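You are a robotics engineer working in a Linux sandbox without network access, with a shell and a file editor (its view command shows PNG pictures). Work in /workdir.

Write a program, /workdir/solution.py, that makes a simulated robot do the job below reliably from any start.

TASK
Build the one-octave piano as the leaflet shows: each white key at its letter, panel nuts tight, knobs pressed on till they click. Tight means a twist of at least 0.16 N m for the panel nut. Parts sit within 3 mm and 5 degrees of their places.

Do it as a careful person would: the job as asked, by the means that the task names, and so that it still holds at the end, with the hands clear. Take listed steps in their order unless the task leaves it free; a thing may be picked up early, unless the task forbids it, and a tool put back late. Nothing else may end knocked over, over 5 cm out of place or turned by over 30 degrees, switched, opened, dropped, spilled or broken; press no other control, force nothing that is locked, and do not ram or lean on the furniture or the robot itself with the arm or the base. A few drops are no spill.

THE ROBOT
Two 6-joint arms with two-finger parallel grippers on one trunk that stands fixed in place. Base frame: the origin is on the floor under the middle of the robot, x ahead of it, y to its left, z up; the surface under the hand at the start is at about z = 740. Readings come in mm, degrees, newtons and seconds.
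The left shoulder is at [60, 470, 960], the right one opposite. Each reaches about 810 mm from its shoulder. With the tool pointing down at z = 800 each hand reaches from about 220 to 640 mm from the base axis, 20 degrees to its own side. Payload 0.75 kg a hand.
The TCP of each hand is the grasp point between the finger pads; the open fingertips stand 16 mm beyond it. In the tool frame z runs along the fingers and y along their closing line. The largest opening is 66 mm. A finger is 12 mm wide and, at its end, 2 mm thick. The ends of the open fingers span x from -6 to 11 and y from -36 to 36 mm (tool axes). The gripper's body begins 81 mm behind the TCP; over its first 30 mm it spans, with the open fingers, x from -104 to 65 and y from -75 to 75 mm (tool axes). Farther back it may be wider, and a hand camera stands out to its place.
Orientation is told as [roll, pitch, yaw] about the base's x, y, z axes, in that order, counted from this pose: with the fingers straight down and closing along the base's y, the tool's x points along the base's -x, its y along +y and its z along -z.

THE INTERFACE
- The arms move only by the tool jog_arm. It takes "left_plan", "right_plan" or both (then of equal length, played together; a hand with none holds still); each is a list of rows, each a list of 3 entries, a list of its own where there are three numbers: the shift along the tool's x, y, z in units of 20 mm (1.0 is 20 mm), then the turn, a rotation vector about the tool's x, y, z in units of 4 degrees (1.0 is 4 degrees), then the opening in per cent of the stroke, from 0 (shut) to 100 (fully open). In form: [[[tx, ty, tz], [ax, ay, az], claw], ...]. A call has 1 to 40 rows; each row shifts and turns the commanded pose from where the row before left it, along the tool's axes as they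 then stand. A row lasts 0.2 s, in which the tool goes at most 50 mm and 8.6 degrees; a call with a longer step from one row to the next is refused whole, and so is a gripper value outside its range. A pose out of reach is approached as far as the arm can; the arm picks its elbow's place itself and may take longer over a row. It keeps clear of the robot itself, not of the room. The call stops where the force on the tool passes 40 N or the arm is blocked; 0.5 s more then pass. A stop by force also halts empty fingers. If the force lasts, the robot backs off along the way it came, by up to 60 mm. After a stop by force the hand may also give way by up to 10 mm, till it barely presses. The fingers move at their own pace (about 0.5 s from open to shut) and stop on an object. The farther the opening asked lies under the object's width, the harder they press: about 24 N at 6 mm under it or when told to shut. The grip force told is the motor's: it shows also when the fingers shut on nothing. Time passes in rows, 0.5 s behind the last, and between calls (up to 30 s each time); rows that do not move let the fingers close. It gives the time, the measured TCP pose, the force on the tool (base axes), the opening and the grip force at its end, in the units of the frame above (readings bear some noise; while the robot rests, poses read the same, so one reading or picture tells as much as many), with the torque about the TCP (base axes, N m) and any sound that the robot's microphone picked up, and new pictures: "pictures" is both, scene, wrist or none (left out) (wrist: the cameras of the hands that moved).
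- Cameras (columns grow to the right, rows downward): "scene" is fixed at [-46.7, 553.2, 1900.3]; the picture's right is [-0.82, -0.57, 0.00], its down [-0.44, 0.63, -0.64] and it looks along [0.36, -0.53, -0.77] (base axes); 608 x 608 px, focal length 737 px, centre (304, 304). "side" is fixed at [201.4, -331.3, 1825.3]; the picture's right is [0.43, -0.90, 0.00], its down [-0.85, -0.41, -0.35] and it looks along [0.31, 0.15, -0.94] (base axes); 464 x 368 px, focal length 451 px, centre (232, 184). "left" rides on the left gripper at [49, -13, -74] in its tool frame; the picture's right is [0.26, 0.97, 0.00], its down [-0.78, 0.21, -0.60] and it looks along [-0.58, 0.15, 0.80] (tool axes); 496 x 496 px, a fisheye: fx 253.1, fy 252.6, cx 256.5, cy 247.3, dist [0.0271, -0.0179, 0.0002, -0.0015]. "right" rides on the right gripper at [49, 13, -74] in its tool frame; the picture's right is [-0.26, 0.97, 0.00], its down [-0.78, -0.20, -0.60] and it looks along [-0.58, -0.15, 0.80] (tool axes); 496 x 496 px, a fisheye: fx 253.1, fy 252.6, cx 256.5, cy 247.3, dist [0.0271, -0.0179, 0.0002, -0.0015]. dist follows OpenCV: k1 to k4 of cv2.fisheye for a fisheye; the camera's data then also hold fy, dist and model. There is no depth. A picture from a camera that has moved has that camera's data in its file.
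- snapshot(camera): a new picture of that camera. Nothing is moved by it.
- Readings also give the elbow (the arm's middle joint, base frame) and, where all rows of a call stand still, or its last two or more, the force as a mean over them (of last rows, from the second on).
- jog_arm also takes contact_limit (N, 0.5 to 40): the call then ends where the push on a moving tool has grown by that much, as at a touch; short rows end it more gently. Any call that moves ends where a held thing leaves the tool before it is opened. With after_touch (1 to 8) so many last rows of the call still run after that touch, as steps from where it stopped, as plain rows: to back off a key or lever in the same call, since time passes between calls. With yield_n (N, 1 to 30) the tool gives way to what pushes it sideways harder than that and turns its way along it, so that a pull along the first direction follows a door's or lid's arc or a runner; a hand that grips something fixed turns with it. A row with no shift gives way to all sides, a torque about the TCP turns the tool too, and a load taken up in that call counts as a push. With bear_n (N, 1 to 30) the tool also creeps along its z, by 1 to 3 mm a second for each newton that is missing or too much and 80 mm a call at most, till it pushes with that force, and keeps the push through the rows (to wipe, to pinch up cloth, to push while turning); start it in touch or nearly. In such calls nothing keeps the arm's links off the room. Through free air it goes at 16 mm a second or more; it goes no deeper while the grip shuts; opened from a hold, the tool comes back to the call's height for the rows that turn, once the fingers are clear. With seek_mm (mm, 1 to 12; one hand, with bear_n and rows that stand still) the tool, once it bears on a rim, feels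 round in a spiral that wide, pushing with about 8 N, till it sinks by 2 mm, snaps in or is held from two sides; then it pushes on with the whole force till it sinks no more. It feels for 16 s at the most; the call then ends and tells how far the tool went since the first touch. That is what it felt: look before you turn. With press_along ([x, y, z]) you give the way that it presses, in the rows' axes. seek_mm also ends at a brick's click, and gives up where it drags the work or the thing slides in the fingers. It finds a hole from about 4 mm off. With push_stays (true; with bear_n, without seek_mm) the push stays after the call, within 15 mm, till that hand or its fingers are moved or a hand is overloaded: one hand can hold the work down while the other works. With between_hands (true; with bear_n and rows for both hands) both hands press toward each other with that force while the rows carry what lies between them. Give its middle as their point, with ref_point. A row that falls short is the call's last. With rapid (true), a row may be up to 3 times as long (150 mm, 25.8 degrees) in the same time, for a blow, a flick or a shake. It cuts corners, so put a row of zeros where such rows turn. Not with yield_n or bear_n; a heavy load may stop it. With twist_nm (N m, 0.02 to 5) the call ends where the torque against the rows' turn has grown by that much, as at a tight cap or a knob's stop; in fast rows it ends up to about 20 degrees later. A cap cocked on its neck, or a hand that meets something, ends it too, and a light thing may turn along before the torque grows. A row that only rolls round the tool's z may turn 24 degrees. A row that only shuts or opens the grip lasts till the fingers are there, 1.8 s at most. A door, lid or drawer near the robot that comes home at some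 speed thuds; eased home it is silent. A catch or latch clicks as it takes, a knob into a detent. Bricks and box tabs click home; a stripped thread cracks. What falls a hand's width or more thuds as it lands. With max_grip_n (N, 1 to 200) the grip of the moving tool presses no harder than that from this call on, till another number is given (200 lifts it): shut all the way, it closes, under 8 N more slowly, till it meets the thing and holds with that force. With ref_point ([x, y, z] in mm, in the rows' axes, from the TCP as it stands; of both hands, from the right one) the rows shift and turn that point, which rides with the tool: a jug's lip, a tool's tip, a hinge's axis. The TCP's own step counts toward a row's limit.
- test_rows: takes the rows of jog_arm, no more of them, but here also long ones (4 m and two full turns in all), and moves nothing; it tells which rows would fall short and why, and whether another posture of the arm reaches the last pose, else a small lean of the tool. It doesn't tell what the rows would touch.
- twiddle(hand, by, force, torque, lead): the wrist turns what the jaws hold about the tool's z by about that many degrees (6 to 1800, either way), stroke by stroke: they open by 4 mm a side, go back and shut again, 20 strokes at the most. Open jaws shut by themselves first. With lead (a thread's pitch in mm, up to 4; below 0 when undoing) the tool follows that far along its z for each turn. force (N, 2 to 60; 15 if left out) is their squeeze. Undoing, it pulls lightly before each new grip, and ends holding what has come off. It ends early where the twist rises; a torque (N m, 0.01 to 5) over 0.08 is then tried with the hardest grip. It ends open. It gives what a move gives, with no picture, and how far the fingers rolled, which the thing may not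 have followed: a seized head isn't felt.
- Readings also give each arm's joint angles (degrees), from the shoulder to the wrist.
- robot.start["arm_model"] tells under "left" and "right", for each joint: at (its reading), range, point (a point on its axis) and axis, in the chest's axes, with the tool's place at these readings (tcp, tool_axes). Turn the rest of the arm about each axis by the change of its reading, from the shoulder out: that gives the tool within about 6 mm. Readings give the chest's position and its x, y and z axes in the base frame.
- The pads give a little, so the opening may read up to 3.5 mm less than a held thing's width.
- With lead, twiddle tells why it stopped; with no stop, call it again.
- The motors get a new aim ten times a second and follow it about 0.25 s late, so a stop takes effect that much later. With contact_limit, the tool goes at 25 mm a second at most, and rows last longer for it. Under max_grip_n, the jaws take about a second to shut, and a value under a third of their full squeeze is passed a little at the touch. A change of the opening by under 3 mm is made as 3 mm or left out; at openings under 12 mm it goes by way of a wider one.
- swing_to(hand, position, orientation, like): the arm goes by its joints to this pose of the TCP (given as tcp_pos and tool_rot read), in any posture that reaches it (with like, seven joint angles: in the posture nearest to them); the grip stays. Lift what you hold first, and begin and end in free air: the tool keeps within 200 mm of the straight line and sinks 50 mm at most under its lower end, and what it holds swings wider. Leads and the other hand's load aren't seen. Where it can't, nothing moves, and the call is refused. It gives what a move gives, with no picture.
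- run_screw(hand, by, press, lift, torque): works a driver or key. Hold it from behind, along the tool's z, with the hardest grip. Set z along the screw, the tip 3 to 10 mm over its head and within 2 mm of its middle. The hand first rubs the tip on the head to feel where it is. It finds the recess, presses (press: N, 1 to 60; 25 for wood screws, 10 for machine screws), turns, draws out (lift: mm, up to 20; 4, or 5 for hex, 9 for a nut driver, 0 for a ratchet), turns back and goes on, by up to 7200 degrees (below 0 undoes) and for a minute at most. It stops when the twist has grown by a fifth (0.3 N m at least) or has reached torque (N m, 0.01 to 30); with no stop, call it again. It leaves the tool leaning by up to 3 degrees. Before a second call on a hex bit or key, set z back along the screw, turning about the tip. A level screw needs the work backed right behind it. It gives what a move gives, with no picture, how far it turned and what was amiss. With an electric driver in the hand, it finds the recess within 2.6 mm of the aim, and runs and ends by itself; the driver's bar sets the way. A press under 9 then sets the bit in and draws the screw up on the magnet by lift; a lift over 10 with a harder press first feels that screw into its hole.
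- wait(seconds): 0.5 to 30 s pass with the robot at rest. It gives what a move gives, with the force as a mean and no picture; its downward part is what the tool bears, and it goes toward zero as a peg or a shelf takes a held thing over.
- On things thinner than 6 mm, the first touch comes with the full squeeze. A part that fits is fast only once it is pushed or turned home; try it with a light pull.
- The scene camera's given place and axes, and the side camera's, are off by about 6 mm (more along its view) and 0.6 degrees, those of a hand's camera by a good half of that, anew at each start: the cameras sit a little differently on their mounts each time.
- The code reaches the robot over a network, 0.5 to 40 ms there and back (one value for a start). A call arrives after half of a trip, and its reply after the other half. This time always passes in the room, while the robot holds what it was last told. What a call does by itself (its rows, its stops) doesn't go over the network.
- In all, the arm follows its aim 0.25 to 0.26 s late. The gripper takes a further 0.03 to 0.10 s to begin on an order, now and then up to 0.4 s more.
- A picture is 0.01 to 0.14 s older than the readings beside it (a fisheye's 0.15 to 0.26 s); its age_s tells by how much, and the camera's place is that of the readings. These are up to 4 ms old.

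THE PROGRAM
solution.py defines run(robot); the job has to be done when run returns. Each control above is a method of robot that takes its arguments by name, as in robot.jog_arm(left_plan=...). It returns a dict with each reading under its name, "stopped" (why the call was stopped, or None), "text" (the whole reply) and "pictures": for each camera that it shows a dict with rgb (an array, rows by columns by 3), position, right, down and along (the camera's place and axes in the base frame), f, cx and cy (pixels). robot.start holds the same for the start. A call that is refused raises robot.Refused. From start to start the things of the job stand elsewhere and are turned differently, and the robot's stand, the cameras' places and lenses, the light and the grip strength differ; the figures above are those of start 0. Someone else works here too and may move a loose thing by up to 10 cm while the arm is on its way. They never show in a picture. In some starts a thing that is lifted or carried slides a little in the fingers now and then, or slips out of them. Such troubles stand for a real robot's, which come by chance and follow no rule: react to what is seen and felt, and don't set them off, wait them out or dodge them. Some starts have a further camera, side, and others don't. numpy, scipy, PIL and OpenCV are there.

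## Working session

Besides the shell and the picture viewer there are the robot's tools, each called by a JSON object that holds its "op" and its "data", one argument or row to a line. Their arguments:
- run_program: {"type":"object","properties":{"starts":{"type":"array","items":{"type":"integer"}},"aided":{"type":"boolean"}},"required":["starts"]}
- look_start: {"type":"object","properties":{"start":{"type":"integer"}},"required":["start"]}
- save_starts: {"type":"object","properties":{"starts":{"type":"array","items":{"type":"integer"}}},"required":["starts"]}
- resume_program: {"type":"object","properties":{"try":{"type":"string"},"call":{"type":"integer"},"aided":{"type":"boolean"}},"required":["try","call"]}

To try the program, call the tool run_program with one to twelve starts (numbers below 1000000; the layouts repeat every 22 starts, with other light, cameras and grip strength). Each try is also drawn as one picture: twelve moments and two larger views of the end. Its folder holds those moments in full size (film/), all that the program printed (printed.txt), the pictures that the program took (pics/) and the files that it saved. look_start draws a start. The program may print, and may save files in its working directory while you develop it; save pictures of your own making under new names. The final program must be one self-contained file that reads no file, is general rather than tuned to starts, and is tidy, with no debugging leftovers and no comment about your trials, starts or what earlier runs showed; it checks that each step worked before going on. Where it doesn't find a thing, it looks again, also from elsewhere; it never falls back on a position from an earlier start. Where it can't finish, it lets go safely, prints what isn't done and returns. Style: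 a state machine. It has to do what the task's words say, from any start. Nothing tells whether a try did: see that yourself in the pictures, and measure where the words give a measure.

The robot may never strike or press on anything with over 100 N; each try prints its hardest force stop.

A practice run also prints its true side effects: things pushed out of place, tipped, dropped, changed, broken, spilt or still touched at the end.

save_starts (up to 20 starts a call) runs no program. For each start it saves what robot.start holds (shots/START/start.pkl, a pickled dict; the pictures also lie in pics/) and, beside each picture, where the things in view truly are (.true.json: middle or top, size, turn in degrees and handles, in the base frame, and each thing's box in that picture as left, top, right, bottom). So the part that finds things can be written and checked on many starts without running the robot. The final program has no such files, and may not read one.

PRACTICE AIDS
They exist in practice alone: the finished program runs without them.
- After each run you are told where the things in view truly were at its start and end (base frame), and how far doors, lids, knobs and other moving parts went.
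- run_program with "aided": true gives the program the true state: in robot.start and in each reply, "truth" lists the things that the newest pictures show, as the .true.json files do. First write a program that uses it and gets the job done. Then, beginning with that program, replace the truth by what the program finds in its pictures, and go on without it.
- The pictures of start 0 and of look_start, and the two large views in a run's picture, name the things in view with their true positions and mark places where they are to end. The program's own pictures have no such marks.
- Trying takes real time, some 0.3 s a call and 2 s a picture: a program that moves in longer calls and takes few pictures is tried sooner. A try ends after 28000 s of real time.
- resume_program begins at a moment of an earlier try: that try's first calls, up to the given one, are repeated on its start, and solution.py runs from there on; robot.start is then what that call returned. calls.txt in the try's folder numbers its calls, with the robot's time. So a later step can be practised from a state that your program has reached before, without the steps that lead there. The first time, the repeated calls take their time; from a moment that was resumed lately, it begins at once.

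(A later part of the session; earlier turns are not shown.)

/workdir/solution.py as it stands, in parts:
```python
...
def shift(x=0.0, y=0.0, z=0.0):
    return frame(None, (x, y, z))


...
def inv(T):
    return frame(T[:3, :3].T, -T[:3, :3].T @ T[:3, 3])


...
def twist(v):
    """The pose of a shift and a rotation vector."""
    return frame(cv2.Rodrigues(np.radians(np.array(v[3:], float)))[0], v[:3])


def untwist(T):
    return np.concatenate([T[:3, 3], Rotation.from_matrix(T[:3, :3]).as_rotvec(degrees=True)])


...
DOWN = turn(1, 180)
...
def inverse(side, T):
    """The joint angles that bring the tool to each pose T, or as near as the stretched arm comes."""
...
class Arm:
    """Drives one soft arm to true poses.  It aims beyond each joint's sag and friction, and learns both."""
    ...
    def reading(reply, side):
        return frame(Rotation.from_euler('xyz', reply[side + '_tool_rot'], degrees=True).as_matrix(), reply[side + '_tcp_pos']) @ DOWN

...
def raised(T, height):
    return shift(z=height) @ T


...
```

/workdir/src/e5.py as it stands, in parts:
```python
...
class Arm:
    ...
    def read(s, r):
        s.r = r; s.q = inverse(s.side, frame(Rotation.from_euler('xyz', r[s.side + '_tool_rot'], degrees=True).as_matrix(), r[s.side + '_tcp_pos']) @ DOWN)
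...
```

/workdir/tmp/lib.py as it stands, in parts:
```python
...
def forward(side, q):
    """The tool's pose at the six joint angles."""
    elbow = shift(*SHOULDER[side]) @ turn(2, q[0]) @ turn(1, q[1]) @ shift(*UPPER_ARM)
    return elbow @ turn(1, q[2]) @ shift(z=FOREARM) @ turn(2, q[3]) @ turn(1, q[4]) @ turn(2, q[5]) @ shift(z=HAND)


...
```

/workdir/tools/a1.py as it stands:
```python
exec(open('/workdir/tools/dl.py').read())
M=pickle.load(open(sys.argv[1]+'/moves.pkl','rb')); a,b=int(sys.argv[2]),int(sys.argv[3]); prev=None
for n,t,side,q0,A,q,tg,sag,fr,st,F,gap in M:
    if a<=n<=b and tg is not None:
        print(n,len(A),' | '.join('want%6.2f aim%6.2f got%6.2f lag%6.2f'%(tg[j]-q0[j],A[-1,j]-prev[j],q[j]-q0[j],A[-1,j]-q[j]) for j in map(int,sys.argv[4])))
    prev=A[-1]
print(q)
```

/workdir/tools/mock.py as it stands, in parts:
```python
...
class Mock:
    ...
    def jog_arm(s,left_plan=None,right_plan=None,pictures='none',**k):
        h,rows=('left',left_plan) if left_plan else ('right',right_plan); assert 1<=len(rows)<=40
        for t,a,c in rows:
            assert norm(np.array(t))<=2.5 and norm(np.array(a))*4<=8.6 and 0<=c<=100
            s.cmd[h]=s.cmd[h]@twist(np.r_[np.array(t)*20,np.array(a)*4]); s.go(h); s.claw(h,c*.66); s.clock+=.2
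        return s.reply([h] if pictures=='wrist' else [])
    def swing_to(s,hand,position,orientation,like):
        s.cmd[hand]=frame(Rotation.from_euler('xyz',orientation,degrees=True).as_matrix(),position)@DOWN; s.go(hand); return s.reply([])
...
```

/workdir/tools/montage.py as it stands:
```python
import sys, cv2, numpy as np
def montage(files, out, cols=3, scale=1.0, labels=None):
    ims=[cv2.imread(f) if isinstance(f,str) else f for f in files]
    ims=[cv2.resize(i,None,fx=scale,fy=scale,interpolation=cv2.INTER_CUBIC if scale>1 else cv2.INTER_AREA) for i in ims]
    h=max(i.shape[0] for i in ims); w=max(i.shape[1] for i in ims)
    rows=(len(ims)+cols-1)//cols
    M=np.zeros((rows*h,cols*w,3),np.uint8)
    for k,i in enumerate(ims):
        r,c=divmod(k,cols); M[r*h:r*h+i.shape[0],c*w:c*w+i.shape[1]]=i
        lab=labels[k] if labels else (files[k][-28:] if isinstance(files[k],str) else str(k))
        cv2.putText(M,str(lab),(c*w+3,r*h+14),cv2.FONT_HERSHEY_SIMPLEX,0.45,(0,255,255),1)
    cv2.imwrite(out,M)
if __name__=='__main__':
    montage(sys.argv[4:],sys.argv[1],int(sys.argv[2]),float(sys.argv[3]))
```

View /workdir/start0/pics/000_scene.png

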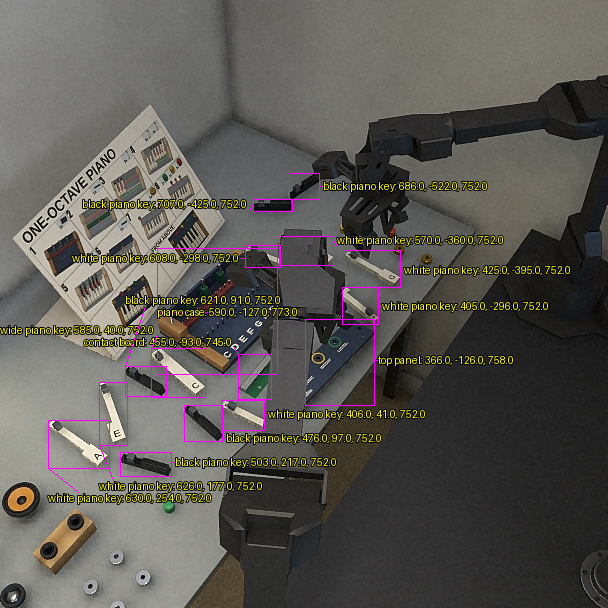

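```bash
cd /workdir; cat src/base.py src/e4.py src/e5.py src/e6.py; cat tools/fric.py tools/k6.py; ls runs/007_start4 runs/008_start4
```

```text
import numpy as np, cv2, pickle, time, os, math
from scipy.ndimage import gaussian_filter1d, uniform_filter1d
from numpy.lib.stride_tricks import sliding_window_view
from scipy.spatial.transform import Rotation as Rot
R0 = np.diag([-1.0, 1.0, -1.0])
def rpy_to_R(rpy):
    return Rot.from_euler('xyz', rpy, degrees=True).as_matrix() @ R0
def R_to_rpy(R):
    return Rot.from_matrix(R @ R0.T).as_euler('xyz', degrees=True)
def rv(v):
    return Rot.from_rotvec(np.asarray(v, float), degrees=True).as_matrix()
def to_rv(R):
    return Rot.from_matrix(R).as_rotvec(degrees=True)
def pose(r, hand):
    return np.array(r[hand + '_tcp_pos'], float), rpy_to_R(r[hand + '_tool_rot'])
def rows_between(p0, Ra, p1, Rb, claw, step=30.0, turn=6.0):
    w = to_rv(Ra.T @ Rb)
    n = max(1, int(np.ceil(max(np.linalg.norm(p1 - p0) / step, np.linalg.norm(w) / turn))))
    rows = []
    for i in range(n):
        R = Ra @ rv(w * i / n)
        rows.append([list(R.T @ (p1 - p0) / n / 20.0), list(w / n / 4.0), claw])
    return rows
class Dev:
    def __init__(s, robot):
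        s.robot = robot; s.r = robot.start; s.log = []
        s.cmd = {h: pose(robot.start, h) for h in ('left', 'right')}
        s.claw = {'left': 100, 'right': 100}
        s.keep(robot.start, 'start')
    def keep(s, r, tag):
        r = dict(r)
        s.r = r
        s.log.append((tag, dict(r), {h: (c[0].copy(), c[1].copy()) for h, c in s.cmd.items()}))
        return r
    def save(s):
        pickle.dump(s.log, open('log.pkl', 'wb'))
    def go(s, hand, p, R, claw=None, step=30.0, turn=6.0, tag='', **kw):
        if claw is not None: s.claw[hand] = claw
        p = np.array(p, float)
        rows = rows_between(*s.cmd[hand], p, R, s.claw[hand], step, turn)
        while rows:
            r = s.robot.jog_arm(**{hand + '_plan': rows[:40]}, **kw); rows = rows[40:]
        s.cmd[hand] = (p, R)
        s.keep(r, tag)
        pm, Rm = pose(r, hand)
        print(tag, hand, 'cmd', np.round(p, 1), 'err', np.round(pm - p, 1), np.round(to_rv(Rm @ R.T), 1), 'F', r[hand + '_contact_force'], 'gap', r[hand + '_finger_gap'], 'q', r[hand + '_joint angles'], r['stopped'])
        return r
    def snap(s, cam, tag=''):
        return s.keep(s.robot.snapshot(camera=cam), tag)
import pickle
class Arm:
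    def __init__(s, robot, side):
        s.robot, s.side = robot, side; s.read(robot.start); s.aim = forward(side, s.q); s.log = []
        s.sag = np.array([0, -.35, 0, 0, -.3, 0.]); s.band = np.array([.17, .85, .55, .3, .45, .3])
    def read(s, r):
        s.r = r; s.q = inverse(s.side, frame(Rotation.from_euler('xyz', r[s.side + '_tool_rot'], degrees=True).as_matrix(), r[s.side + '_tcp_pos']) @ DOWN)
    def send(s, qs, pictures):
        rows = []
        for q in qs:
            T = forward(s.side, q); d = untwist(inv(s.aim) @ T); rows.append([list(d[:3] / 20), list(d[3:] / 4), 100]); s.aim = T
        while rows:
            r = s.robot.jog_arm(**{s.side + '_plan': rows[:40]}, pictures=pictures if len(rows) <= 40 else 'none'); rows = rows[40:]
        s.read(r); return r
    def go(s, q1, tag, pictures='wrist', hold=2):
        q0 = s.q; d = untwist(inv(forward(s.side, q0)) @ forward(s.side, q1)); n = int(max(norm(d[:3]) / 25, np.abs(q1 - q0).sum() / 6)) + 1
        sign = np.sign(q1 - q0) * (np.abs(q1 - q0) > .02)
        qs = [q0 + (q1 - q0) * k / n + s.sag + sign * s.band for k in range(0 if n > 1 else 1, n + 1)]
        push = qs[-1]; qs += [push] * hold + [q1 + s.sag] * 2
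        r = s.send(qs, pictures)
        s.log.append((tag, q0, q1, push, s.q, dict(r)))
        err = (q1 - s.q); 
        if tag == 'fine':
            e = np.clip(err, -.3, .3) * np.abs(sign); s.sag += .35 * e; s.band += .25 * e * sign
        elif tag == 'trim':
            s.sag += .5 * err * np.abs(sign)
        return r
def lean(hand, p, ang, yaw=0.0):
    d = np.array(p[:2]) - SHOULDER[hand][:2]; d = d / norm(d)
    return shift(*p) @ twist([0, 0, 0, d[1] * ang, -d[0] * ang, 0]) @ turn(2, yaw) @ DOWN
def run(robot):
    A = Arm(robot, 'right'); L = Arm(robot, 'left'); rng = np.random.default_rng(0)
    c = [t for t in robot.start['truth'] if t['name'] == 'piano case'][0]; cx, cy, _ = c['centre']
    try:
        L.go(inverse('left', lean('left', [300, 350, 1000], 0)), 'park', 'none')
        def look(p, yaw, lo=0):
            for a in range(lo, 50, 2):
                T = lean('right', p, a, yaw)
                if inverse('right', T)[2] > 38: A.go(inverse('right', T), 'look'); return
        for p, yaw, lo in [([cx - 30, cy, 900], 0, 0), ([cx + 20, cy - 40, 860], 0, 0), ([cx + 50, cy - 80, 845], 0, 0), ([cx + 40, cy + 30, 850], 0, 0),
                           ([cx - 60, cy - 50, 815], 0, 0), ([cx - 50, cy + 40, 820], 0, 0), ([cx - 110, cy, 820], 0, 15), ([cx - 150, cy - 100, 900], 0, 25), ([cx - 150, cy + 100, 900], 0, 20),
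                           ([cx - 40, cy - 90, 830], 45, 0), ([cx, cy - 60, 850], 90, 0), ([cx + 30, cy - 140, 820], 90, 0), ([cx - 30, cy - 170, 820], 90, 20),
                           ([cx - 40, cy - 40, 850], 140, 0), ([cx - 20, cy - 40, 850], 175, 0), ([cx - 90, cy - 40, 820], 175, 0), ([cx - 130, cy - 40, 860], 175, 0), ([cx - 60, cy, 850], 90, 0), ([cx - 60, cy, 850], 0, 0), ([cx - 60, cy + 30, 850], -45, 0), ([cx - 60, cy, 830], -90, 0), ([cx - 40, cy - 20, 810], 0, 15)]:
            look(p, yaw, lo)
        home = lean('right', [cx - 40, cy - 20, 810], 16, 0)
        for k in range(3): A.go(inverse('right', home), 'trim')
        off = np.zeros(6)
        for k in range(36):
            size = (4, 1.5, .6)[k % 3]; off = .8 * off + rng.normal(size=6) * size * np.array([1, 1, 1, .2, .2, .2]) * .6
            A.go(inverse('right', home @ twist(off)), 'fine', hold=2 if k < 24 else 0)
        for k in range(3):
            robot.wait(seconds=2); A.go(A.q, 'still')
        for x in range(640, 680, 6):
            T = lean('right', [x, -470, 900], 0); d = untwist(inv(A.aim) @ T)
            print(x, inverse('right', T)[2], robot.test_rows(right_plan=[[list(d[:3] / 20), list(d[3:] / 4), 100]])['text'][:100])
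    finally:
        pickle.dump(A.log, open('log.pkl', 'wb'))
import pickle
class Arm:
    def __init__(s, robot, side):
        s.robot, s.side = robot, side; s.read(robot.start); s.aim = forward(side, s.q); s.log = []
        s.sag = np.array([0, -.35, 0, 0, -.3, 0.]); s.band = np.array([.17, .85, .55, .3, .45, .3])
    def read(s, r):
        s.r = r; s.q = inverse(s.side, frame(Rotation.from_euler('xyz', r[s.side + '_tool_rot'], degrees=True).as_matrix(), r[s.side + '_tcp_pos']) @ DOWN)
    def send(s, qs, pictures):
        rows = []
        for q in qs:
            T = forward(s.side, q); d = untwist(inv(s.aim) @ T); rows.append([list(d[:3] / 20), list(d[3:] / 4), 100]); s.aim = T
        while rows:
            r = s.robot.jog_arm(**{s.side + '_plan': rows[:40]}, pictures=pictures if len(rows) <= 40 else 'none'); rows = rows[40:]
        s.read(r); return r
    def go(s, q1, tag, pictures='wrist', hold=2):
        q0 = s.q; d = untwist(inv(forward(s.side, q0)) @ forward(s.side, q1)); n = int(max(norm(d[:3]) / 25, np.abs(q1 - q0).sum() / 6)) + 1
        sign = np.sign(q1 - q0) * (np.abs(q1 - q0) > .02)
        qs = [q0 + (q1 - q0) * k / n + s.sag + sign * s.band for k in range(0 if n > 1 else 1, n + 1)]
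        push = qs[-1]; qs += [push] * hold + [q1 + s.sag] * 2
        r = s.send(qs, pictures)
        s.log.append((tag, q0, q1, push, s.q, dict(r)))
        err = (q1 - s.q); 
        if tag == 'fine':
            e = np.clip(err, -.3, .3) * np.abs(sign); s.sag += .35 * e; s.band += .25 * e * sign
        elif tag == 'trim':
            s.sag += .5 * err * np.abs(sign)
        return r
def lean(hand, p, ang, yaw=0.0):
    d = np.array(p[:2]) - SHOULDER[hand][:2]; d = d / norm(d)
    return shift(*p) @ twist([0, 0, 0, d[1] * ang, -d[0] * ang, 0]) @ turn(2, yaw) @ DOWN

def run(robot):
    A = Arm(robot, 'right'); log = []
    home = inverse('right', lean('right', [480, -170, 850], 10, 0)); A.go(home, 'look', 'none'); A.go(home, 'look', 'none')
    base = home + A.sag; B = A.band
    def do(u, n=1):
        r = A.send([base + u * B] * n, 'none'); log.append((r['clock'], u * B, A.q - home, r['right_contact_force']))
    try:
        for u in np.r_[np.arange(0, 3, .12), np.arange(3, -3, -.12), np.arange(-3, 0, .12)]: do(u)
        for u in (3, 2, -3, -2, 1, 0.5):
            for k in range(4): do(u)
            for k in range(3): do(u, 10)
    finally:
        pickle.dump(log, open('log.pkl', 'wb'))
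def run(robot):
    A = Arm(robot, 'right'); log = []
    home = inverse('right', lean('right', [480, -170, 850], 10, 0)); A.go(home, 'look', 'none'); A.go(home, 'look', 'none')
    base = home + A.sag; E = np.eye(6)
    def do(tag, us):
        r = A.send([base + u for u in us], 'none'); log.append((tag, us[-1], A.q - home, np.array(r['right_joint angles'])[[0,1,3,4,5,6]] - home))
    try:
        for j, step in ((5, .1), (4, .06), (3, .08), (2, .07), (0, .04)):
            for kick in (0, 3):
                do('reset', [-E[j] * step * 10] * 2)
                for k in range(22):
                    u = E[j] * step * k
                    do((j, kick), [u + kick * E[5], u] if kick else [u])
    finally:
        pickle.dump(log, open('log.pkl', 'wb'))
exec(open('/workdir/src/base.py').read()); exec(open('/workdir/src/kin.py').read())
import sys
np.set_printoptions(suppress=True,linewidth=200,precision=2,floatmode='fixed')
L=pickle.load(open(sys.argv[1],'rb'))
prev=None
for tag,r,c in L[2:]:
    qc=ik('right',*c['right']); qm=ik('right',*pose(r,'right')); qr=np.array(r['right_joint angles'])[[0,1,3,4,5,6]]
    if prev is not None: print(f'{tag:4s}','dc',qc-prev[0],'dm',qm-prev[1],'err',qm-qc,'rd',qr-qm)
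    prev=qc,qm
exec(open('/workdir/tools/k3.py').read().split('for s,(Tc,res)')[0])
data=pickle.load(open('tmp/k5.pkl','rb'))
for s,(Tc,mount,R_) in data.items():
    rows=[(q,np.sign(q-q0)*(np.abs(q-q0)>.3),T) for tag,q0,q1,push,q,T,sc in R_ if tag=='look' and sc>.6]
    for name,use in (('off',()),('grav',(0,)),('back',(1,)),('grav+back',(0,1)),('g+b+gain',(0,1,3))):
        def f(x):
            C=Tc@twist([x[6],x[7],0,0,0,x[8]]); r=[]
            for q,d,T in rows:
                qq=q+x[:6]
                if 0 in use: qq[[1,2,4]]+=x[15:18]*lever(q)
                if 1 in use: qq+=x[18:24]*d
                if 3 in use: qq+=x[30:36]*(q-[35,45,70,0,70,0])/100
                p,R=fk('right',qq); e=untwist(inv(frame(R,p))@C@inv(T)@inv(mount@twist(x[9:15]))); r.append(e/[1,1,1,.25,.25,.25])
            return np.r_[np.ravel(r),x[:6]/3,x[6:9]/.3,x[9:12]/.5,x[12:15]/.3,x[15:]/5]
        sol=least_squares(f,np.zeros(36),loss='soft_l1'); x=sol.x; r=f(x)[:6*len(rows)].reshape(-1,6)*[1,1,1,.25,.25,.25]
        print(s,len(rows),name,'rms',r.std(0),'off',x[:6],*[x[a:b] for u,(a,b) in enumerate(((15,18),(18,24),(24,30),(30,36))) if u in use])
    F=[r for r in R_ if r[0] in('fine','still','trim')]; E=[];TT=[]
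    for tag,q0,q1,push,q,T,sc in F:
        P=lambda q:frame(*fk('right',q)[::-1]); true=Tc@inv(T)@inv(mount)
        E.append(np.r_[untwist(inv(P(q1))@P(q)),untwist(inv(P(q))@true)]); TT.append(np.r_[q1-q0,q-q0,ik('right',true[:3,3],true[:3,:3])-q])
    E=np.array(E); TT=np.array(TT)
    print('read-goal rms: first24',np.sqrt((E[9:27,:6]**2).mean(0)),'nohold',np.sqrt((E[27:39,:6]**2).mean(0))); print('true-read std',E[3:,6:].std(0))
    if s==4:
      for t in TT[9:21]: print(t[:6],t[6:12],t[12:]-TT[:,12:].mean(0))
      print(TT[-3:,6:12])
runs/007_start4:
calls.txt
film
film.png
log.pkl
pics
printed.txt
solution.py

runs/008_start4:
calls.txt
film
film.png
log.pkl
pics
printed.txt
solution.py
```

```bash
cd /workdir; python tools/a1.py runs/012_start0 26 41 124; python tools/a1.py runs/012_start0 88 105 124
```

```text
26 3 want  1.39 aim  1.23 got  1.35 lag -0.03 | want -1.37 aim -1.01 got -1.27 lag -1.58 | want  0.40 aim -0.01 got  0.28 lag  0.38
27 7 want  1.18 aim  1.17 got  0.99 lag  0.16 | want  0.20 aim  1.58 got  1.06 lag -1.06 | want -1.28 aim -1.84 got -1.91 lag  0.44
28 2 want  0.15 aim  0.09 got  0.44 lag -0.19 | want -0.66 aim -1.27 got -0.84 lag -1.49 | want  0.35 aim  0.24 got  0.39 lag  0.29
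29 2 want -0.29 aim -1.13 got -0.10 lag -1.22 | want  0.18 aim  1.09 got  0.20 lag -0.60 | want -0.05 aim -0.36 got -0.10 lag  0.03
30 2 want -0.19 aim -0.14 got -0.01 lag -1.35 | want -0.01 aim -0.62 got  0.23 lag -1.45 | want  0.05 aim  0.35 got -0.28 lag  0.66
31 2 want -0.18 aim -0.13 got  0.07 lag -1.55 | want -0.23 aim -0.34 got -0.34 lag -1.44 | want  0.32 aim  0.09 got  0.35 lag  0.40
32 2 want -0.26 aim -0.18 got -0.00 lag -1.72 | want  0.11 aim  0.98 got -0.00 lag -0.46 | want -0.02 aim -0.32 got  0.30 lag -0.23
33 2 want -0.26 aim -0.18 got -0.08 lag -1.83 | want  0.12 aim  0.08 got -0.08 lag -0.29 | want -0.33 aim -0.08 got -0.09 lag -0.22
34 2 want -0.18 aim -0.13 got -0.00 lag -1.95 | want  0.21 aim  0.15 got -0.02 lag -0.12 | want -0.24 aim -0.07 got -0.10 lag -0.19
35 2 want -0.18 aim -0.13 got -0.01 lag -2.07 | want  0.23 aim  0.16 got -0.00 lag  0.04 | want -0.14 aim -0.04 got  0.01 lag -0.24
36 2 want -0.17 aim -0.12 got -0.10 lag -2.09 | want  0.23 aim  0.16 got  0.18 lag  0.02 | want -0.15 aim -0.04 got -0.17 lag -0.10
37 2 want -0.07 aim -0.05 got  0.04 lag -2.19 | want  0.05 aim  0.03 got  0.23 lag -0.18 | want  0.02 aim  0.41 got -0.06 lag  0.36
38 2 want  0.09 aim  1.85 got  0.12 lag -0.45 | want -0.15 aim -1.31 got -0.75 lag -0.74 | want -0.15 aim -0.63 got  0.06 lag -0.33
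39 2 want  0.18 aim  0.21 got  0.31 lag -0.56 | want  0.63 aim  1.25 got  0.57 lag -0.06 | want -0.44 aim -0.23 got -0.45 lag -0.11
40 2 want  0.08 aim  0.21 got  0.22 lag -0.57 | want  0.09 aim  0.03 got  0.14 lag -0.17 | want -0.22 aim -0.23 got -0.14 lag -0.21
41 2 want  0.07 aim  0.21 got  0.16 lag -0.52 | want -0.03 aim -1.03 got -0.27 lag -0.93 | want -0.31 aim -0.23 got -0.34 lag -0.09
[38.93 43.14 68.68 -5.81 62.82 41.29]
88 7 want  1.11 aim  1.82 got  0.76 lag -0.13 | want  0.72 aim  0.71 got  1.21 lag -0.63 | want -1.85 aim -1.76 got -2.19 lag -0.03
89 2 want  0.38 aim  0.28 got  0.42 lag -0.27 | want -0.55 aim -0.68 got -0.28 lag -1.03 | want  0.38 aim  0.48 got  0.50 lag -0.05
90 2 want -0.03 aim -1.63 got -0.00 lag -1.89 | want -0.28 aim -0.20 got -0.54 lag -0.69 | want -0.11 aim -0.35 got -0.26 lag -0.14
91 2 want -0.02 aim  0.27 got  0.05 lag -1.67 | want  0.25 aim  0.45 got  0.25 lag -0.49 | want  0.16 aim  0.34 got  0.08 lag  0.12
92 2 want -0.06 aim -0.52 got -0.05 lag -2.14 | want -0.01 aim -0.18 got -0.60 lag -0.07 | want  0.08 aim  0.03 got  0.62 lag -0.47
93 2 want -0.01 aim  0.60 got  0.00 lag -1.55 | want  0.58 aim  0.16 got  0.33 lag -0.23 | want -0.54 aim -0.35 got -0.86 lag  0.04
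94 2 want -0.01 aim  0.06 got  0.08 lag -1.57 | want  0.25 aim  0.17 got  0.46 lag -0.52 | want  0.32 aim  0.23 got  0.09 lag  0.18
95 2 want -0.09 aim -0.66 got -0.12 lag -2.10 | want -0.22 aim -0.46 got -0.15 lag -0.83 | want  0.24 aim  0.07 got  0.24 lag  0.00
96 2 want  0.04 aim  1.87 got  0.04 lag -0.26 | want -0.07 aim -0.05 got -0.06 lag -0.83 | want -0.00 aim -0.09 got -0.37 lag  0.28
97 2 want  0.01 aim -0.75 got -0.03 lag -0.98 | want -0.03 aim  0.04 got -0.01 lag -0.77 | want  0.37 aim  0.10 got  0.31 lag  0.06
98 2 want  0.04 aim  0.70 got  0.23 lag -0.51 | want -0.02 aim  0.03 got -0.27 lag -0.48 | want  0.06 aim  0.02 got  0.32 lag -0.24
99 2 want -0.02 aim -1.14 got -0.01 lag -1.64 | want  0.33 aim  0.33 got -0.21 lag  0.07 | want -0.52 aim -0.46 got -0.21 lag -0.50
100 2 want  0.17 aim  1.43 got  0.35 lag -0.56 | want  0.61 aim  0.07 got  0.09 lag  0.05 | want -0.56 aim -0.25 got -0.56 lag -0.19
101 2 want -0.00 aim -0.76 got  0.10 lag -1.42 | want  0.59 aim  0.07 got -0.41 lag  0.53 | want -0.25 aim -0.25 got  0.46 lag -0.89
102 2 want  0.08 aim  1.12 got  0.08 lag -0.39 | want  1.07 aim  0.07 got  0.40 lag  0.19 | want -0.95 aim -0.25 got -0.81 lag -0.34
103 2 want  0.18 aim  0.18 got  0.32 lag -0.53 | want  0.73 aim  0.06 got  0.03 lag  0.22 | want -0.39 aim -0.24 got -0.07 lag -0.51
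104 2 want  0.04 aim  0.16 got  0.16 lag -0.52 | want  0.75 aim  0.05 got -0.18 lag  0.46 | want -0.56 aim -0.24 got  0.11 lag -0.85
105 2 want  0.07 aim  0.21 got  0.00 lag -0.32 | want  0.98 aim  0.05 got  0.08 lag  0.43 | want -0.90 aim -0.24 got -0.15 lag -0.94
[38.93 43.14 68.68 -5.81 62.82 41.29]
```

```bash
cd /workdir; cat > tools/q1.py <<'E'
import pickle,numpy as np
np.set_printoptions(suppress=True,linewidth=220,precision=2,floatmode='fixed')
L=pickle.load(open('runs/008_start4/log.pkl','rb'))
import itertools
for tag,g in itertools.groupby(L,key=lambda l:l[0]):
    g=list(g)
    if tag=='reset': continue
    j=tag[0]
    print(tag); print(' aim',np.array([l[1][j] for l in g])); print(' got',np.array([l[2][j] for l in g]))
    if j in(2,4):
        for k in (1,2,4):
            if k!=j: print('  j%d'%k,np.array([l[2][k] for l in g]))
E
python tools/q1.py; head -5 runs/008_start4/calls.txt | cut -c1-300; python - <<'E'
import pickle
st=pickle.load(open('/workdir/shots/0/start.pkl','rb'))
print(st['text'][:3000]); print(st['arm_model']['right'])
E
```

```text
(5, 0)
 aim [0.00 0.10 0.20 0.30 0.40 0.50 0.60 0.70 0.80 0.90 1.00 1.10 1.20 1.30 1.40 1.50 1.60 1.70 1.80 1.90 2.00 2.10]
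 got [-0.22 -0.19 -0.13 -0.12  0.17  0.20  0.24  0.25  0.92  0.90  0.91  0.92  1.26  1.33  1.24  1.24  1.23  1.24  1.50  1.50  1.52  2.31]
(5, 3)
 aim [0.00 0.10 0.20 0.30 0.40 0.50 0.60 0.70 0.80 0.90 1.00 1.10 1.20 1.30 1.40 1.50 1.60 1.70 1.80 1.90 2.00 2.10]
 got [0.05 0.29 0.49 0.26 0.59 0.45 0.78 1.35 1.29 1.23 1.02 1.22 1.42 1.27 1.75 1.67 1.86 2.14 1.94 1.90 2.28 2.17]
(4, 0)
 aim [0.00 0.06 0.12 0.18 0.24 0.30 0.36 0.42 0.48 0.54 0.60 0.66 0.72 0.78 0.84 0.90 0.96 1.02 1.08 1.14 1.20 1.26]
 got [ 0.03  0.03  0.03  0.00 -0.01 -0.05  0.13  0.11  0.16  0.26  0.24  0.21  0.19  0.17  0.96  0.80  0.65  1.17  1.21  1.11  1.05  1.13]
  j1 [0.23 0.23 0.23 0.22 0.23 0.21 0.26 0.26 0.22 0.25 0.23 0.22 0.20 0.19 0.14 0.16 0.15 0.21 0.23 0.19 0.17 0.19]
  j2 [-0.43 -0.43 -0.43 -0.40 -0.39 -0.34 -0.43 -0.40 -0.35 -0.41 -0.36 -0.33 -0.29 -0.25 -0.14 -0.19 -0.18 -0.26 -0.31 -0.25 -0.23 -0.27]
(4, 3)
 aim [0.00 0.06 0.12 0.18 0.24 0.30 0.36 0.42 0.48 0.54 0.60 0.66 0.72 0.78 0.84 0.90 0.96 1.02 1.08 1.14 1.20 1.26]
 got [ 0.10 -0.15  0.01  0.03  0.39  0.20  0.24  0.61  0.38  0.43  0.93  0.94  0.66  0.53  0.65  0.79  0.93  0.96  0.96  1.44  1.48  1.12]
  j1 [0.19 0.16 0.16 0.18 0.22 0.15 0.17 0.16 0.15 0.17 0.14 0.16 0.14 0.16 0.15 0.14 0.21 0.17 0.16 0.19 0.21 0.07]
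  j2 [-0.24 -0.18 -0.18 -0.21 -0.26 -0.14 -0.21 -0.34 -0.32 -0.33 -0.30 -0.33 -0.32 -0.20 -0.17 -0.08 -0.22 -0.14 -0.13 -0.37 -0.40 -0.15]
(3, 0)
 aim [0.00 0.08 0.16 0.24 0.32 0.40 0.48 0.56 0.64 0.72 0.80 0.88 0.96 1.04 1.12 1.20 1.28 1.36 1.44 1.52 1.60 1.68]
 got [-0.24 -0.14 -0.14 -0.14  0.07  0.29  0.44  0.44  0.44  0.44  0.44  0.58  0.58  0.66  0.88  1.02  1.02  1.02  1.13  1.13  1.17  1.17]
(3, 3)
 aim [0.00 0.08 0.16 0.24 0.32 0.40 0.48 0.56 0.64 0.72 0.80 0.88 0.96 1.04 1.12 1.20 1.28 1.36 1.44 1.52 1.60 1.68]
 got [-0.14 -0.12  0.23  0.21  0.35  0.41  0.41  0.43  0.57  0.65  0.61  0.69  0.66  0.92  0.96  0.99  1.21  1.13  1.26  1.35  1.32  1.57]
(2, 0)
 aim [0.00 0.07 0.14 0.21 0.28 0.35 0.42 0.49 0.56 0.63 0.70 0.77 0.84 0.91 0.98 1.05 1.12 1.19 1.26 1.33 1.40 1.47]
 got [-0.83 -0.47 -0.51 -0.55 -0.48 -0.43 -0.32 -0.33 -0.20 -0.00 -0.05  0.00  0.16  0.18  0.21  0.50  0.45  0.46  0.41  0.68  0.78  0.74]
  j1 [0.28 0.21 0.24 0.26 0.27 0.26 0.27 0.30 0.26 0.24 0.26 0.25 0.26 0.25 0.24 0.22 0.24 0.25 0.28 0.26 0.22 0.25]
  j4 [ 0.08 -0.07 -0.00  0.11  0.16  0.13  0.08  0.13  0.04  0.07  0.16  0.12  0.10  0.09  0.06  0.01  0.10  0.08  0.18  0.21  0.16  0.25]
(2, 3)
 aim [0.00 0.07 0.14 0.21 0.28 0.35 0.42 0.49 0.56 0.63 0.70 0.77 0.84 0.91 0.98 1.05 1.12 1.19 1.26 1.33 1.40 1.47]
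 got [-0.77 -0.79 -0.60 -0.51 -0.54 -0.35 -0.15 -0.28 -0.10 -0.11 -0.10  0.18  0.40  0.34  0.20  0.29  0.60  0.56  0.61  0.63  0.67  0.70]
  j1 [0.24 0.27 0.29 0.29 0.30 0.24 0.23 0.30 0.26 0.27 0.28 0.23 0.20 0.23 0.32 0.30 0.24 0.25 0.23 0.24 0.31 0.30]
  j4 [0.24 0.21 0.17 0.15 0.25 0.16 0.08 0.27 0.35 0.50 0.26 0.10 0.25 0.28 0.49 0.21 0.17 0.42 0.16 0.22 0.39 0.36]
(0, 0)
 aim [0.00 0.04 0.08 0.12 0.16 0.20 0.24 0.28 0.32 0.36 0.40 0.44 0.48 0.52 0.56 0.60 0.64 0.68 0.72 0.76 0.80 0.84]
 got [-0.24 -0.21  0.11  0.11  0.16  0.21  0.21  0.21  0.22  0.34  0.34  0.34  0.33  0.34  0.34  0.36  0.39  0.40  0.42  0.59  0.59  0.59]
(0, 3)
 aim [0.00 0.04 0.08 0.12 0.16 0.20 0.24 0.28 0.32 0.36 0.40 0.44 0.48 0.52 0.56 0.60 0.64 0.68 0.72 0.76 0.80 0.84]
 got [-0.27 -0.18 -0.11 -0.07 -0.05  0.06  0.07  0.16  0.25  0.26  0.26  0.29  0.34  0.43  0.41  0.41  0.51  0.49  0.57  0.62  0.74  0.70]
1 5.7 s jog_arm
2 7.2 s jog_arm
3 8.2 s jog_arm
4 8.9 s jog_arm
5 9.6 s jog_arm
clock: 0.0
left_tcp_pos: [284.4, 46.1, 1061.5]
left_tool_rot: [0.7, 0.5, -0.3]
left_contact_force: [0.6, 0.4, -0.4]
left_ft_torque: [0.05, 0.02, -0.01]
left_finger_gap: 66.0
left_grip_force: 0.3
left_joint angles: [62.1, 27.0, 0.0, 51.3, 0.2, 102.6, 61.8]
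left_elbow: [147.9, 303.2, 1200.1]
right_tcp_pos: [346.3, -232.7, 1011.0]
right_tool_rot: [-0.5, 0.6, 0.2]
right_contact_force: [-0.3, 0.3, 1.1]
right_ft_torque: [-0.02, 0.01, 0.01]
right_finger_gap: 66.0
right_grip_force: 0.1
right_joint angles: [39.6, 3.5, 0.0, 95.1, 0.0, 82.2, 39.4]
right_elbow: [120.0, -420.0, 1255.9]
chest position: [0.1, -0.1, 959.6]
chest axes: [[1.0, 0.0004, 0.0], [-0.0004, 1.0, 0.0], [0.0, 0.0, 1.0]]
{'at': [39.63, 3.53, 0.0, 95.12, 0.01, 82.2, 39.38], 'range': [[-175.0, 175.0], [-104.0, 70.0], [0.0, 0.0], [2.0, 178.0], [-175.0, 175.0], [-105.0, 126.0], [-175.0, 175.0]], 'point': [[60.0, -470.0, -48.0], [60.0, -470.0, 0.0], [60.0, -470.0, 0.0], [120.0, -420.3, 295.8], [272.3, -294.2, 265.7], [348.4, -231.2, 250.7], [347.2, -232.1, 145.9]], 'axis': [[0.0, 0.0, 1.0], [-0.6378, 0.7702, 0.0], [0.0, 0.0, 0.0], [-0.6378, 0.7702, 0.0], [0.7615, 0.6305, -0.1504], [-0.6378, 0.7702, 0.0002], [-0.0115, -0.0093, -0.9999]], 'slides': [False, False, False, False, False, False, False], 'tcp': [346.2, -233.0, 50.9], 'tool_axes': [[-0.9999, -0.0034, 0.0108], [-0.0035, 1.0, -0.0092], [-0.0107, -0.0093, -0.9999]]}
```

```bash
cd /workdir; cat > src/e7.py <<'E'

import pickle
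def run(robot):
    side = 'right'; log = []
    st = dict(aim=None, r=robot.start)
    def q_of(r): return inverse(side, Arm.reading(r, side))
    def swing(T):
        a = Rotation.from_matrix((T @ DOWN)[:3, :3]).as_euler('xyz', degrees=True)
        st['r'] = robot.swing_to(hand=side, position=T[:3, 3].tolist(), orientation=a.tolist(), like=list(st['r']['right_joint angles'])); st['aim'] = T
    def send(aims, **o):
        rows = []
        for T in aims:
            d = untwist(inv(st['aim']) @ T); d[np.abs(d) < 1e-9] = 0; rows.append([(d[:3] / 20).tolist(), (d[3:] / 4).tolist(), 100]); st['aim'] = T
        st['r'] = robot.jog_arm(right_plan=rows, pictures='none', **o)
    def note(tag):
        r = st['r']; log.append((tag, r['clock'], inverse(side, st['aim']), q_of(r), r['right_contact_force'], r['right_ft_torque'], r['stopped']))
    home = shift(480, -150, 850) @ twist([0, 0, 0, 5, -6, 0]) @ DOWN
    up = raised(home, 12)
    try:
        swing(home)
        for k in range(20):
            send([home @ shift(1e-4 * (-1) ** k)] * 4); note('tiny')
        for k in range(8):
            send([st['aim']] * 4); note('zero')
        for k in range(16):
            send([home @ shift(.2 * (-1) ** k)] * 4); note('small')
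        for k in range(12):
            swing(home); note('swing same')
        for k in range(14):
            swing(up); swing(home); note('swing down')
        for n in (1, 4, 16):
            for k in range(14):
                send([up]); send([raised(home, 12 * (1 - (i + 1) / n)) for i in range(n)] + [home] * 2); note('down %d' % n)
        for k in range(14):
            send([up]); send([raised(home, 12 * (1 - (i + 1) / 4)) for i in range(4)] + [home] * 2, contact_limit=30); note('down limit')
    finally:
        pickle.dump(log, open('log.pkl', 'wb'))
E
{ cat lib/*.py; cat src/e7.py; } > solution.py
```

```text
(no output)
```

{"op": "run_program", "data": {
  "starts": [4],
  "aided": true
}}

```text
start 4: the program ran to its end; ended at 250 s after 197 calls; force stops 0; side effects: none; picture: runs/013_start4/film.png
truly, at the start (base frame, mm): piano case middle [574.0, -155.0, 773.0], turned -95.0 degrees; contact board middle [422.0, -157.0, 745.0], turned -93.0 degrees; white piano key middle [548.0, -359.0, 752.0], turned -86.0 degrees; white piano key middle [391.0, 23.0, 752.0], turned -95.0 degrees; white piano key middle [538.0, 139.0, 752.0], turned -91.0 degrees; white piano key middle [546.0, -316.0, 752.0], turned -91.0 degrees; white piano key middle [398.0, -377.0, 752.0], turned -70.0 degrees; white piano key middle [565.0, 222.0, 752.0], turned 47.0 degrees; white piano key middle [352.0, -290.0, 752.0], turned -93.0 degrees; wide piano key middle [630.0, 38.0, 752.0], turned -79.0 degrees; black piano key middle [548.0, 96.0, 752.0], turned -99.0 degrees; black piano key middle [365.0, 86.0, 752.0], turned 84.0 degrees; black piano key middle [574.0, -448.0, 752.0], turned 43.0 degrees; black piano key middle [395.0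, 167.0, 752.0], turned -118.0 degrees; black piano key middle [530.0, -545.0, 752.0], turned 172.0 degrees; top panel middle [316.0, -128.0, 758.0], turned -94.0 degrees
truly, at the end (base frame, mm): piano case middle [574.0, -155.0, 773.0], turned -95.0 degrees; contact board middle [422.0, -157.0, 745.0], turned -93.0 degrees; white piano key middle [548.0, -359.0, 752.0], turned -86.0 degrees; white piano key middle [391.0, 23.0, 752.0], turned -95.0 degrees; white piano key middle [538.0, 139.0, 752.0], turned -91.0 degrees; white piano key middle [546.0, -316.0, 752.0], turned -91.0 degrees; white piano key middle [398.0, -377.0, 752.0], turned -70.0 degrees; white piano key middle [565.0, 222.0, 752.0], turned 47.0 degrees; white piano key middle [352.0, -290.0, 752.0], turned -93.0 degrees; wide piano key middle [630.0, 38.0, 752.0], turned -79.0 degrees; black piano key middle [548.0, 96.0, 752.0], turned -99.0 degrees; black piano key middle [365.0, 86.0, 752.0], turned 84.0 degrees; black piano key middle [574.0, -448.0, 752.0], turned 43.0 degrees; black piano key middle [395.0, 167.0, 752.0], turned -118.0 degrees; black piano key middle [530.0, -545.0, 752.0], turned 172.0 degrees; top panel middle [316.0, -128.0, 758.0], turned -94.0 degrees
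```

```bash
cd /workdir; cat > tools/q2.py <<'E'
exec(open('/workdir/tools/dl.py').read())
L=pickle.load(open(sys.argv[1]+'/log.pkl','rb'))
for tag,g in itertools.groupby(L,key=lambda l:l[0]):
    g=list(g); print('==',tag, 'dt %.1f'%((g[-1][1]-g[0][1])/(len(g)-1)))
    D=np.array([l[2]-l[3] for l in g]); X=np.array([forward('right',l[3])[:3,3]-forward('right',l[2])[:3,3] for l in g]); F=np.array([np.r_[l[4],l[5]] for l in g])
    w=np.radians(g[0][2][0]); Rw=np.array([[np.cos(w),np.sin(w),0],[-np.sin(w),np.cos(w),0],[0,0,1]])
    if len(sys.argv)>2 and tag in sys.argv[2:]:
        for d,x,f in zip(D,X,F): print(d,Rw@x,Rw@f[:3],f[3:])
    print('lag mean',D[1:].mean(0),'sd',D[1:].std(0),'pos(r,t,z) mean',Rw@X[1:].mean(0),'sd',(X[1:]@Rw.T).std(0))
E
python tools/q2.py runs/013_start4 tiny zero small "down 4"
```

```text
== tiny dt 1.3
[ 0.05 -0.4  -0.74  0.07 -0.29 -0.  ] [-5.9  -0.67 -7.6 ] [-6.76 -0.64  0.5 ] [-0.04  0.09 -0.02]
[ 0.09 -0.41 -0.74 -0.03 -0.21  0.08] [-5.68 -0.71 -7.7 ] [-5.18  0.79  0.5 ] [-0.05  0.06  0.01]
[ 0.05 -0.39 -0.76  0.05 -0.13  0.02] [-5.48 -0.61 -7.6 ] [-4.16  0.14  1.6 ] [0.   0.1  0.01]
[ 0.06 -0.43 -0.69  0.05 -0.17  0.02] [-5.26 -0.65 -7.6 ] [-4.12 -0.64  0.6 ] [-0.02  0.11  0.02]
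[ 0.05 -0.47 -0.62  0.05 -0.2   0.01] [-5.06 -0.55 -7.6 ] [-3.96 -0.26  0.8 ] [-0.04  0.06  0.02]
[ 0.03 -0.52 -0.5   0.05 -0.26 -0.01] [-4.72 -0.44 -7.5 ] [-3.34 -0.1  -0.6 ] [0.03 0.04 0.02]
[ 0.03 -0.56 -0.46  0.05 -0.27 -0.01] [-4.58 -0.42 -7.6 ] [-3.8   0.12  0.9 ] [0.   0.03 0.03]
[ 0.04 -0.57 -0.43  0.05 -0.28 -0.  ] [-4.5  -0.48 -7.6 ] [-2.78 -0.03  0.6 ] [ 0.    0.05 -0.01]
[ 0.03 -0.58 -0.41  0.05 -0.29 -0.01] [-4.44 -0.4  -7.6 ] [-2.14 -0.51  0.6 ] [-0.02  0.05 -0.02]
[ 0.   -0.57 -0.46  0.12 -0.17 -0.07] [-4.3  -0.38 -7.7 ] [-1.96 -0.27  0.9 ] [-0.04  0.07  0.02]
[ 0.01 -0.58 -0.43  0.12 -0.19 -0.06] [-4.22 -0.44 -7.7 ] [-2.1   0.21  0.8 ] [-0.03 -0.01 -0.03]
[-0.   -0.6  -0.42  0.12 -0.18 -0.07] [-4.16 -0.36 -7.8 ] [-2.52 -0.35  1.5 ] [-0.04  0.04 -0.01]
[-0.   -0.61 -0.42  0.12 -0.17 -0.07] [-4.16 -0.36 -7.9 ] [-2.98 -0.12 -0.3 ] [-0.01  0.07 -0.01]
[-0.   -0.64 -0.38  0.13 -0.19 -0.07] [-4.02 -0.34 -7.9 ] [-2.88  0.67  0.3 ] [0.   0.03 0.  ]
[-0.   -0.65 -0.38  0.13 -0.18 -0.07] [-4.02 -0.34 -8.  ] [-1.67  1.27  2.2 ] [0.   0.03 0.  ]
[-0.   -0.65 -0.38  0.13 -0.18 -0.07] [-4.02 -0.34 -8.  ] [-1.84 -0.61  0.7 ] [-0.05  0.04  0.02]
[ 0.01 -0.64 -0.43  0.12 -0.13 -0.05] [-4.14 -0.5  -8.2 ] [-1.76 -0.17  1.3 ] [-0.01  0.   -0.05]
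[ 0.01 -0.65 -0.44  0.12 -0.12 -0.05] [-4.14 -0.5  -8.3 ] [-1.56 -0.57  1.4 ] [-0.02  0.    0.01]
[ 0.01 -0.66 -0.44  0.12 -0.1  -0.05] [-4.14 -0.5  -8.4 ] [-2.42  0.45  0.2 ] [-0.02  0.02  0.  ]
[ 0.02 -0.66 -0.44  0.11 -0.1   0.06] [-4.14 -0.5  -8.4 ] [-1.32 -0.75  0.8 ] [-0.01  0.    0.  ]
lag mean [ 0.02 -0.57 -0.49  0.09 -0.19 -0.03] sd [0.02 0.08 0.12 0.04 0.06 0.05] pos(r,t,z) mean [-4.49 -0.46 -7.85] sd [0.51 0.11 0.29]
== zero dt 1.3
[ 0.02 -0.67 -0.45  0.11 -0.09  0.06] [-4.14 -0.5  -8.5 ] [-1.18 -0.73  0.8 ] [ 0.   -0.04  0.03]
[ 0.01 -0.69 -0.43  0.11 -0.08  0.05] [-4.08 -0.42 -8.6 ] [-0.85 -1.12  0.3 ] [0.02 0.   0.02]
[ 0.01 -0.69 -0.43  0.11 -0.08  0.05] [-4.08 -0.42 -8.6 ] [-1.1  -0.79  0.7 ] [-0.04  0.04 -0.03]
[ 0.01 -0.69 -0.44  0.11 -0.07  0.05] [-4.08 -0.42 -8.7 ] [-1.4   0.31  0.3 ] [ 0.    0.04 -0.01]
[ 0.01 -0.69 -0.44  0.11 -0.07  0.05] [-4.08 -0.42 -8.7 ] [-0.08  0.56  0.9 ] [0.01 0.   0.01]
[ 0.01 -0.72 -0.46  0.11 -0.03  0.05] [-4.08 -0.42 -9.  ] [-1.66  0.13  0.7 ] [-0.02 -0.01 -0.01]
[ 0.03 -0.78 -0.37  0.04 -0.14  0.1 ] [-4.08 -0.42 -9.1 ] [-1.02  0.65 -0.3 ] [-0.02  0.   -0.01]
[ 0.03 -0.78 -0.37  0.04 -0.14  0.1 ] [-4.08 -0.42 -9.1 ] [-1.86 -0.47  0.7 ] [-0.03  0.01  0.01]
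lag mean [ 0.02 -0.72 -0.42  0.09 -0.09  0.06] sd [0.01 0.04 0.03 0.03 0.04 0.02] pos(r,t,z) mean [-4.08 -0.42 -8.83] sd [0.   0.   0.21]
== small dt 1.3
[ 0.05 -0.81 -0.32  0.03 -0.16  0.12] [-3.92 -0.54 -9.18] [-0.45 -0.92  1.5 ] [-0.03 -0.02  0.  ]
[ 0.02 -0.76 -0.43  0.04 -0.1   0.09] [-4.24 -0.3  -9.22] [-0.77  0.96  0.1 ] [ 0.03 -0.01 -0.01]
[ 0.05 -0.82 -0.32  0.03 -0.14  0.12] [-3.92 -0.54 -9.28] [-1.3   0.11  0.2 ] [ 0.01 -0.03 -0.02]
[ 0.02 -0.77 -0.44  0.04 -0.07  0.09] [-4.24 -0.3  -9.42] [-0.04  0.78  1.2 ] [-0.03  0.08  0.02]
[ 0.04 -0.82 -0.36  0.04 -0.1   0.11] [-4.   -0.48 -9.48] [-0.6  0.2  0.6] [-0.01  0.01  0.01]
[ 0.01 -0.77 -0.47  0.04 -0.05  0.08] [-4.32 -0.24 -9.52] [-0.56 -0.08 -0.1 ] [-0.02  0.03 -0.02]
[ 0.04 -0.82 -0.35  0.04 -0.11  0.11] [-4.   -0.48 -9.38] [ 0.64 -0.48  0.7 ] [-0.02  0.03  0.  ]
[ 0.01 -0.75 -0.5   0.04 -0.03  0.07] [-4.4  -0.18 -9.52] [ 0.32 -0.74 -0.1 ] [-0.04  0.05  0.02]
[ 0.03 -0.82 -0.39  0.04 -0.07  0.1 ] [-4.08 -0.42 -9.58] [0.07 1.08 0.4 ] [-0.02  0.04  0.02]
[-0.03 -0.8  -0.43  0.14 -0.12 -0.01] [-4.4  -0.18 -9.62] [-0.15 -1.02 -0.5 ] [-0.01  0.06  0.  ]
[ 0.   -0.86 -0.32  0.13 -0.16  0.02] [-4.08 -0.42 -9.68] [ 0.62 -0.34  0.4 ] [0.03 0.03 0.  ]
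[-0.03 -0.79 -0.46  0.14 -0.09 -0.01] [-4.48 -0.12 -9.72] [ 0.54 -0.28  0.4 ] [0.01 0.01 0.01]
[-0.   -0.86 -0.36  0.13 -0.13  0.02] [-4.16 -0.36 -9.78] [ 0.52 -0.14 -1.1 ] [0.01 0.06 0.02]
[-0.03 -0.8  -0.47  0.14 -0.08 -0.01] [-4.48 -0.12 -9.82] [-0.42  0.44  0.6 ] [0.   0.03 0.  ]
[-0.   -0.86 -0.36  0.13 -0.12  0.02] [-4.16 -0.36 -9.88] [-0.26  0.32 -0.1 ] [-0.01  0.02  0.  ]
[-0.03 -0.8  -0.47  0.14 -0.08 -0.01] [-4.48 -0.12 -9.82] [-2.72 -0.45  0.2 ] [ 0.08 -0.04  0.  ]
lag mean [ 0.01 -0.81 -0.41  0.08 -0.1   0.05] sd [0.03 0.03 0.06 0.05 0.03 0.05] pos(r,t,z) mean [-4.23 -0.3  -9.58] sd [0.18 0.14 0.2 ]
== swing same dt 0.7
lag mean [-0.   -0.85 -0.34  0.08 -0.11  0.05] sd [0.01 0.01 0.02 0.05 0.03 0.04] pos(r,t,z) mean [-4.   -0.19 -9.69] sd [0.11 0.01 0.07]
== swing down dt 1.5
lag mean [-0.04 -0.79  0.01  0.11 -0.33 -0.1 ] sd [0.02 0.03 0.06 0.03 0.06 0.03] pos(r,t,z) mean [-2.64  0.   -7.32] sd [0.31 0.13 0.51]
== down 1 dt 1.8
lag mean [-0.04 -0.67 -0.15  0.1  -0.22 -0.09] sd [0.02 0.02 0.21 0.03 0.14 0.03] pos(r,t,z) mean [-2.93  0.03 -7.05] sd [0.75 0.13 0.89]
== down 4 dt 2.4
[-0.04 -0.65 -0.17  0.11 -0.24 -0.1 ] [-3.08  0.08 -7.  ] [-0.64 -0.52  1.5 ] [-0.08  0.08  0.01]
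[-0.03 -0.64 -0.19  0.11 -0.23 -0.09] [-3.14 -0.   -7.  ] [1.64 0.51 1.1 ] [-0.07  0.07 -0.01]
[-0.03 -0.62 -0.18  0.11 -0.26 -0.09] [-3.14 -0.   -6.8 ] [-0.14 -0.02  2.  ] [-0.09  0.09 -0.01]
[-0.01 -0.58 -0.14  0.08 -0.2  -0.04] [-2.62 -0.15 -6.2 ] [-0.14 -0.52  1.2 ] [-0.06  0.08  0.03]
[-0.03 -0.61 -0.17  0.11 -0.29 -0.09] [-3.14 -0.   -6.6 ] [ 1.1  -0.21  1.4 ] [-0.07  0.08  0.03]
[-0.04 -0.62 -0.03  0.16 -0.19 -0.11] [-2.06 -0.07 -6.  ] [1.6  0.79 1.5 ] [-0.05  0.06 -0.03]
[-0.   -0.57 -0.33  0.08 -0.02 -0.03] [-3.04 -0.2  -7.  ] [2.08 0.43 1.2 ] [-0.08  0.06  0.  ]
[ 0.   -0.59 -0.24  0.08 -0.1  -0.03] [-2.82 -0.25 -6.7 ] [1.76 0.17 1.7 ] [-0.04  0.09 -0.01]
[ 0.   -0.6  -0.28  0.1  -0.19 -0.05] [-3.38 -0.32 -7.  ] [-1.22 -0.45  1.8 ] [-0.09  0.08  0.  ]
[ 0.   -0.63  0.02  0.14 -0.23  0.05] [-1.94 -0.41 -5.8 ] [ 1.16 -0.13  1.8 ] [-0.08  0.06 -0.01]
[ 0.04 -0.55 -0.26  0.06 -0.11  0.12] [-2.92 -0.54 -6.5 ] [-0.24  0.18  2.4 ] [-0.07  0.06  0.01]
[ 0.13 -0.63 -0.12  0.05 -0.17  0.22] [-2.53 -1.35 -6.5 ] [0.66 0.38 2.2 ] [-0.06  0.07  0.01]
[ 0.15 -0.6  -0.18  0.11 -0.06  0.2 ] [-2.41 -1.69 -6.5 ] [0.99 1.63 1.6 ] [-0.08  0.08 -0.03]
[ 0.17 -0.56 -0.4   0.11  0.12  0.23] [-2.95 -1.9  -7.2 ] [ 1.12 -0.35  1.7 ] [-0.12  0.09  0.  ]
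lag mean [ 0.03 -0.6  -0.19  0.1  -0.15  0.02] sd [0.07 0.03 0.11 0.03 0.11 0.12] pos(r,t,z) mean [-2.78 -0.53 -6.6 ] sd [0.42 0.64 0.4 ]
== down 16 dt 4.8
lag mean [ 0.45  0.16 -1.74  0.06  0.08  0.5 ] sd [0.14 0.59 0.72 0.06 0.12 0.14] pos(r,t,z) mean [-9.16 -4.27 -7.53] sd [2.75 1.17 1.94]
== down limit dt 2.4
lag mean [ 0.85  1.56 -3.07  0.    0.31  0.94] sd [0.1  0.08 0.11 0.04 0.13 0.11] pos(r,t,z) mean [-13.14  -7.63  -1.72] sd [0.46 0.87 0.69]
```

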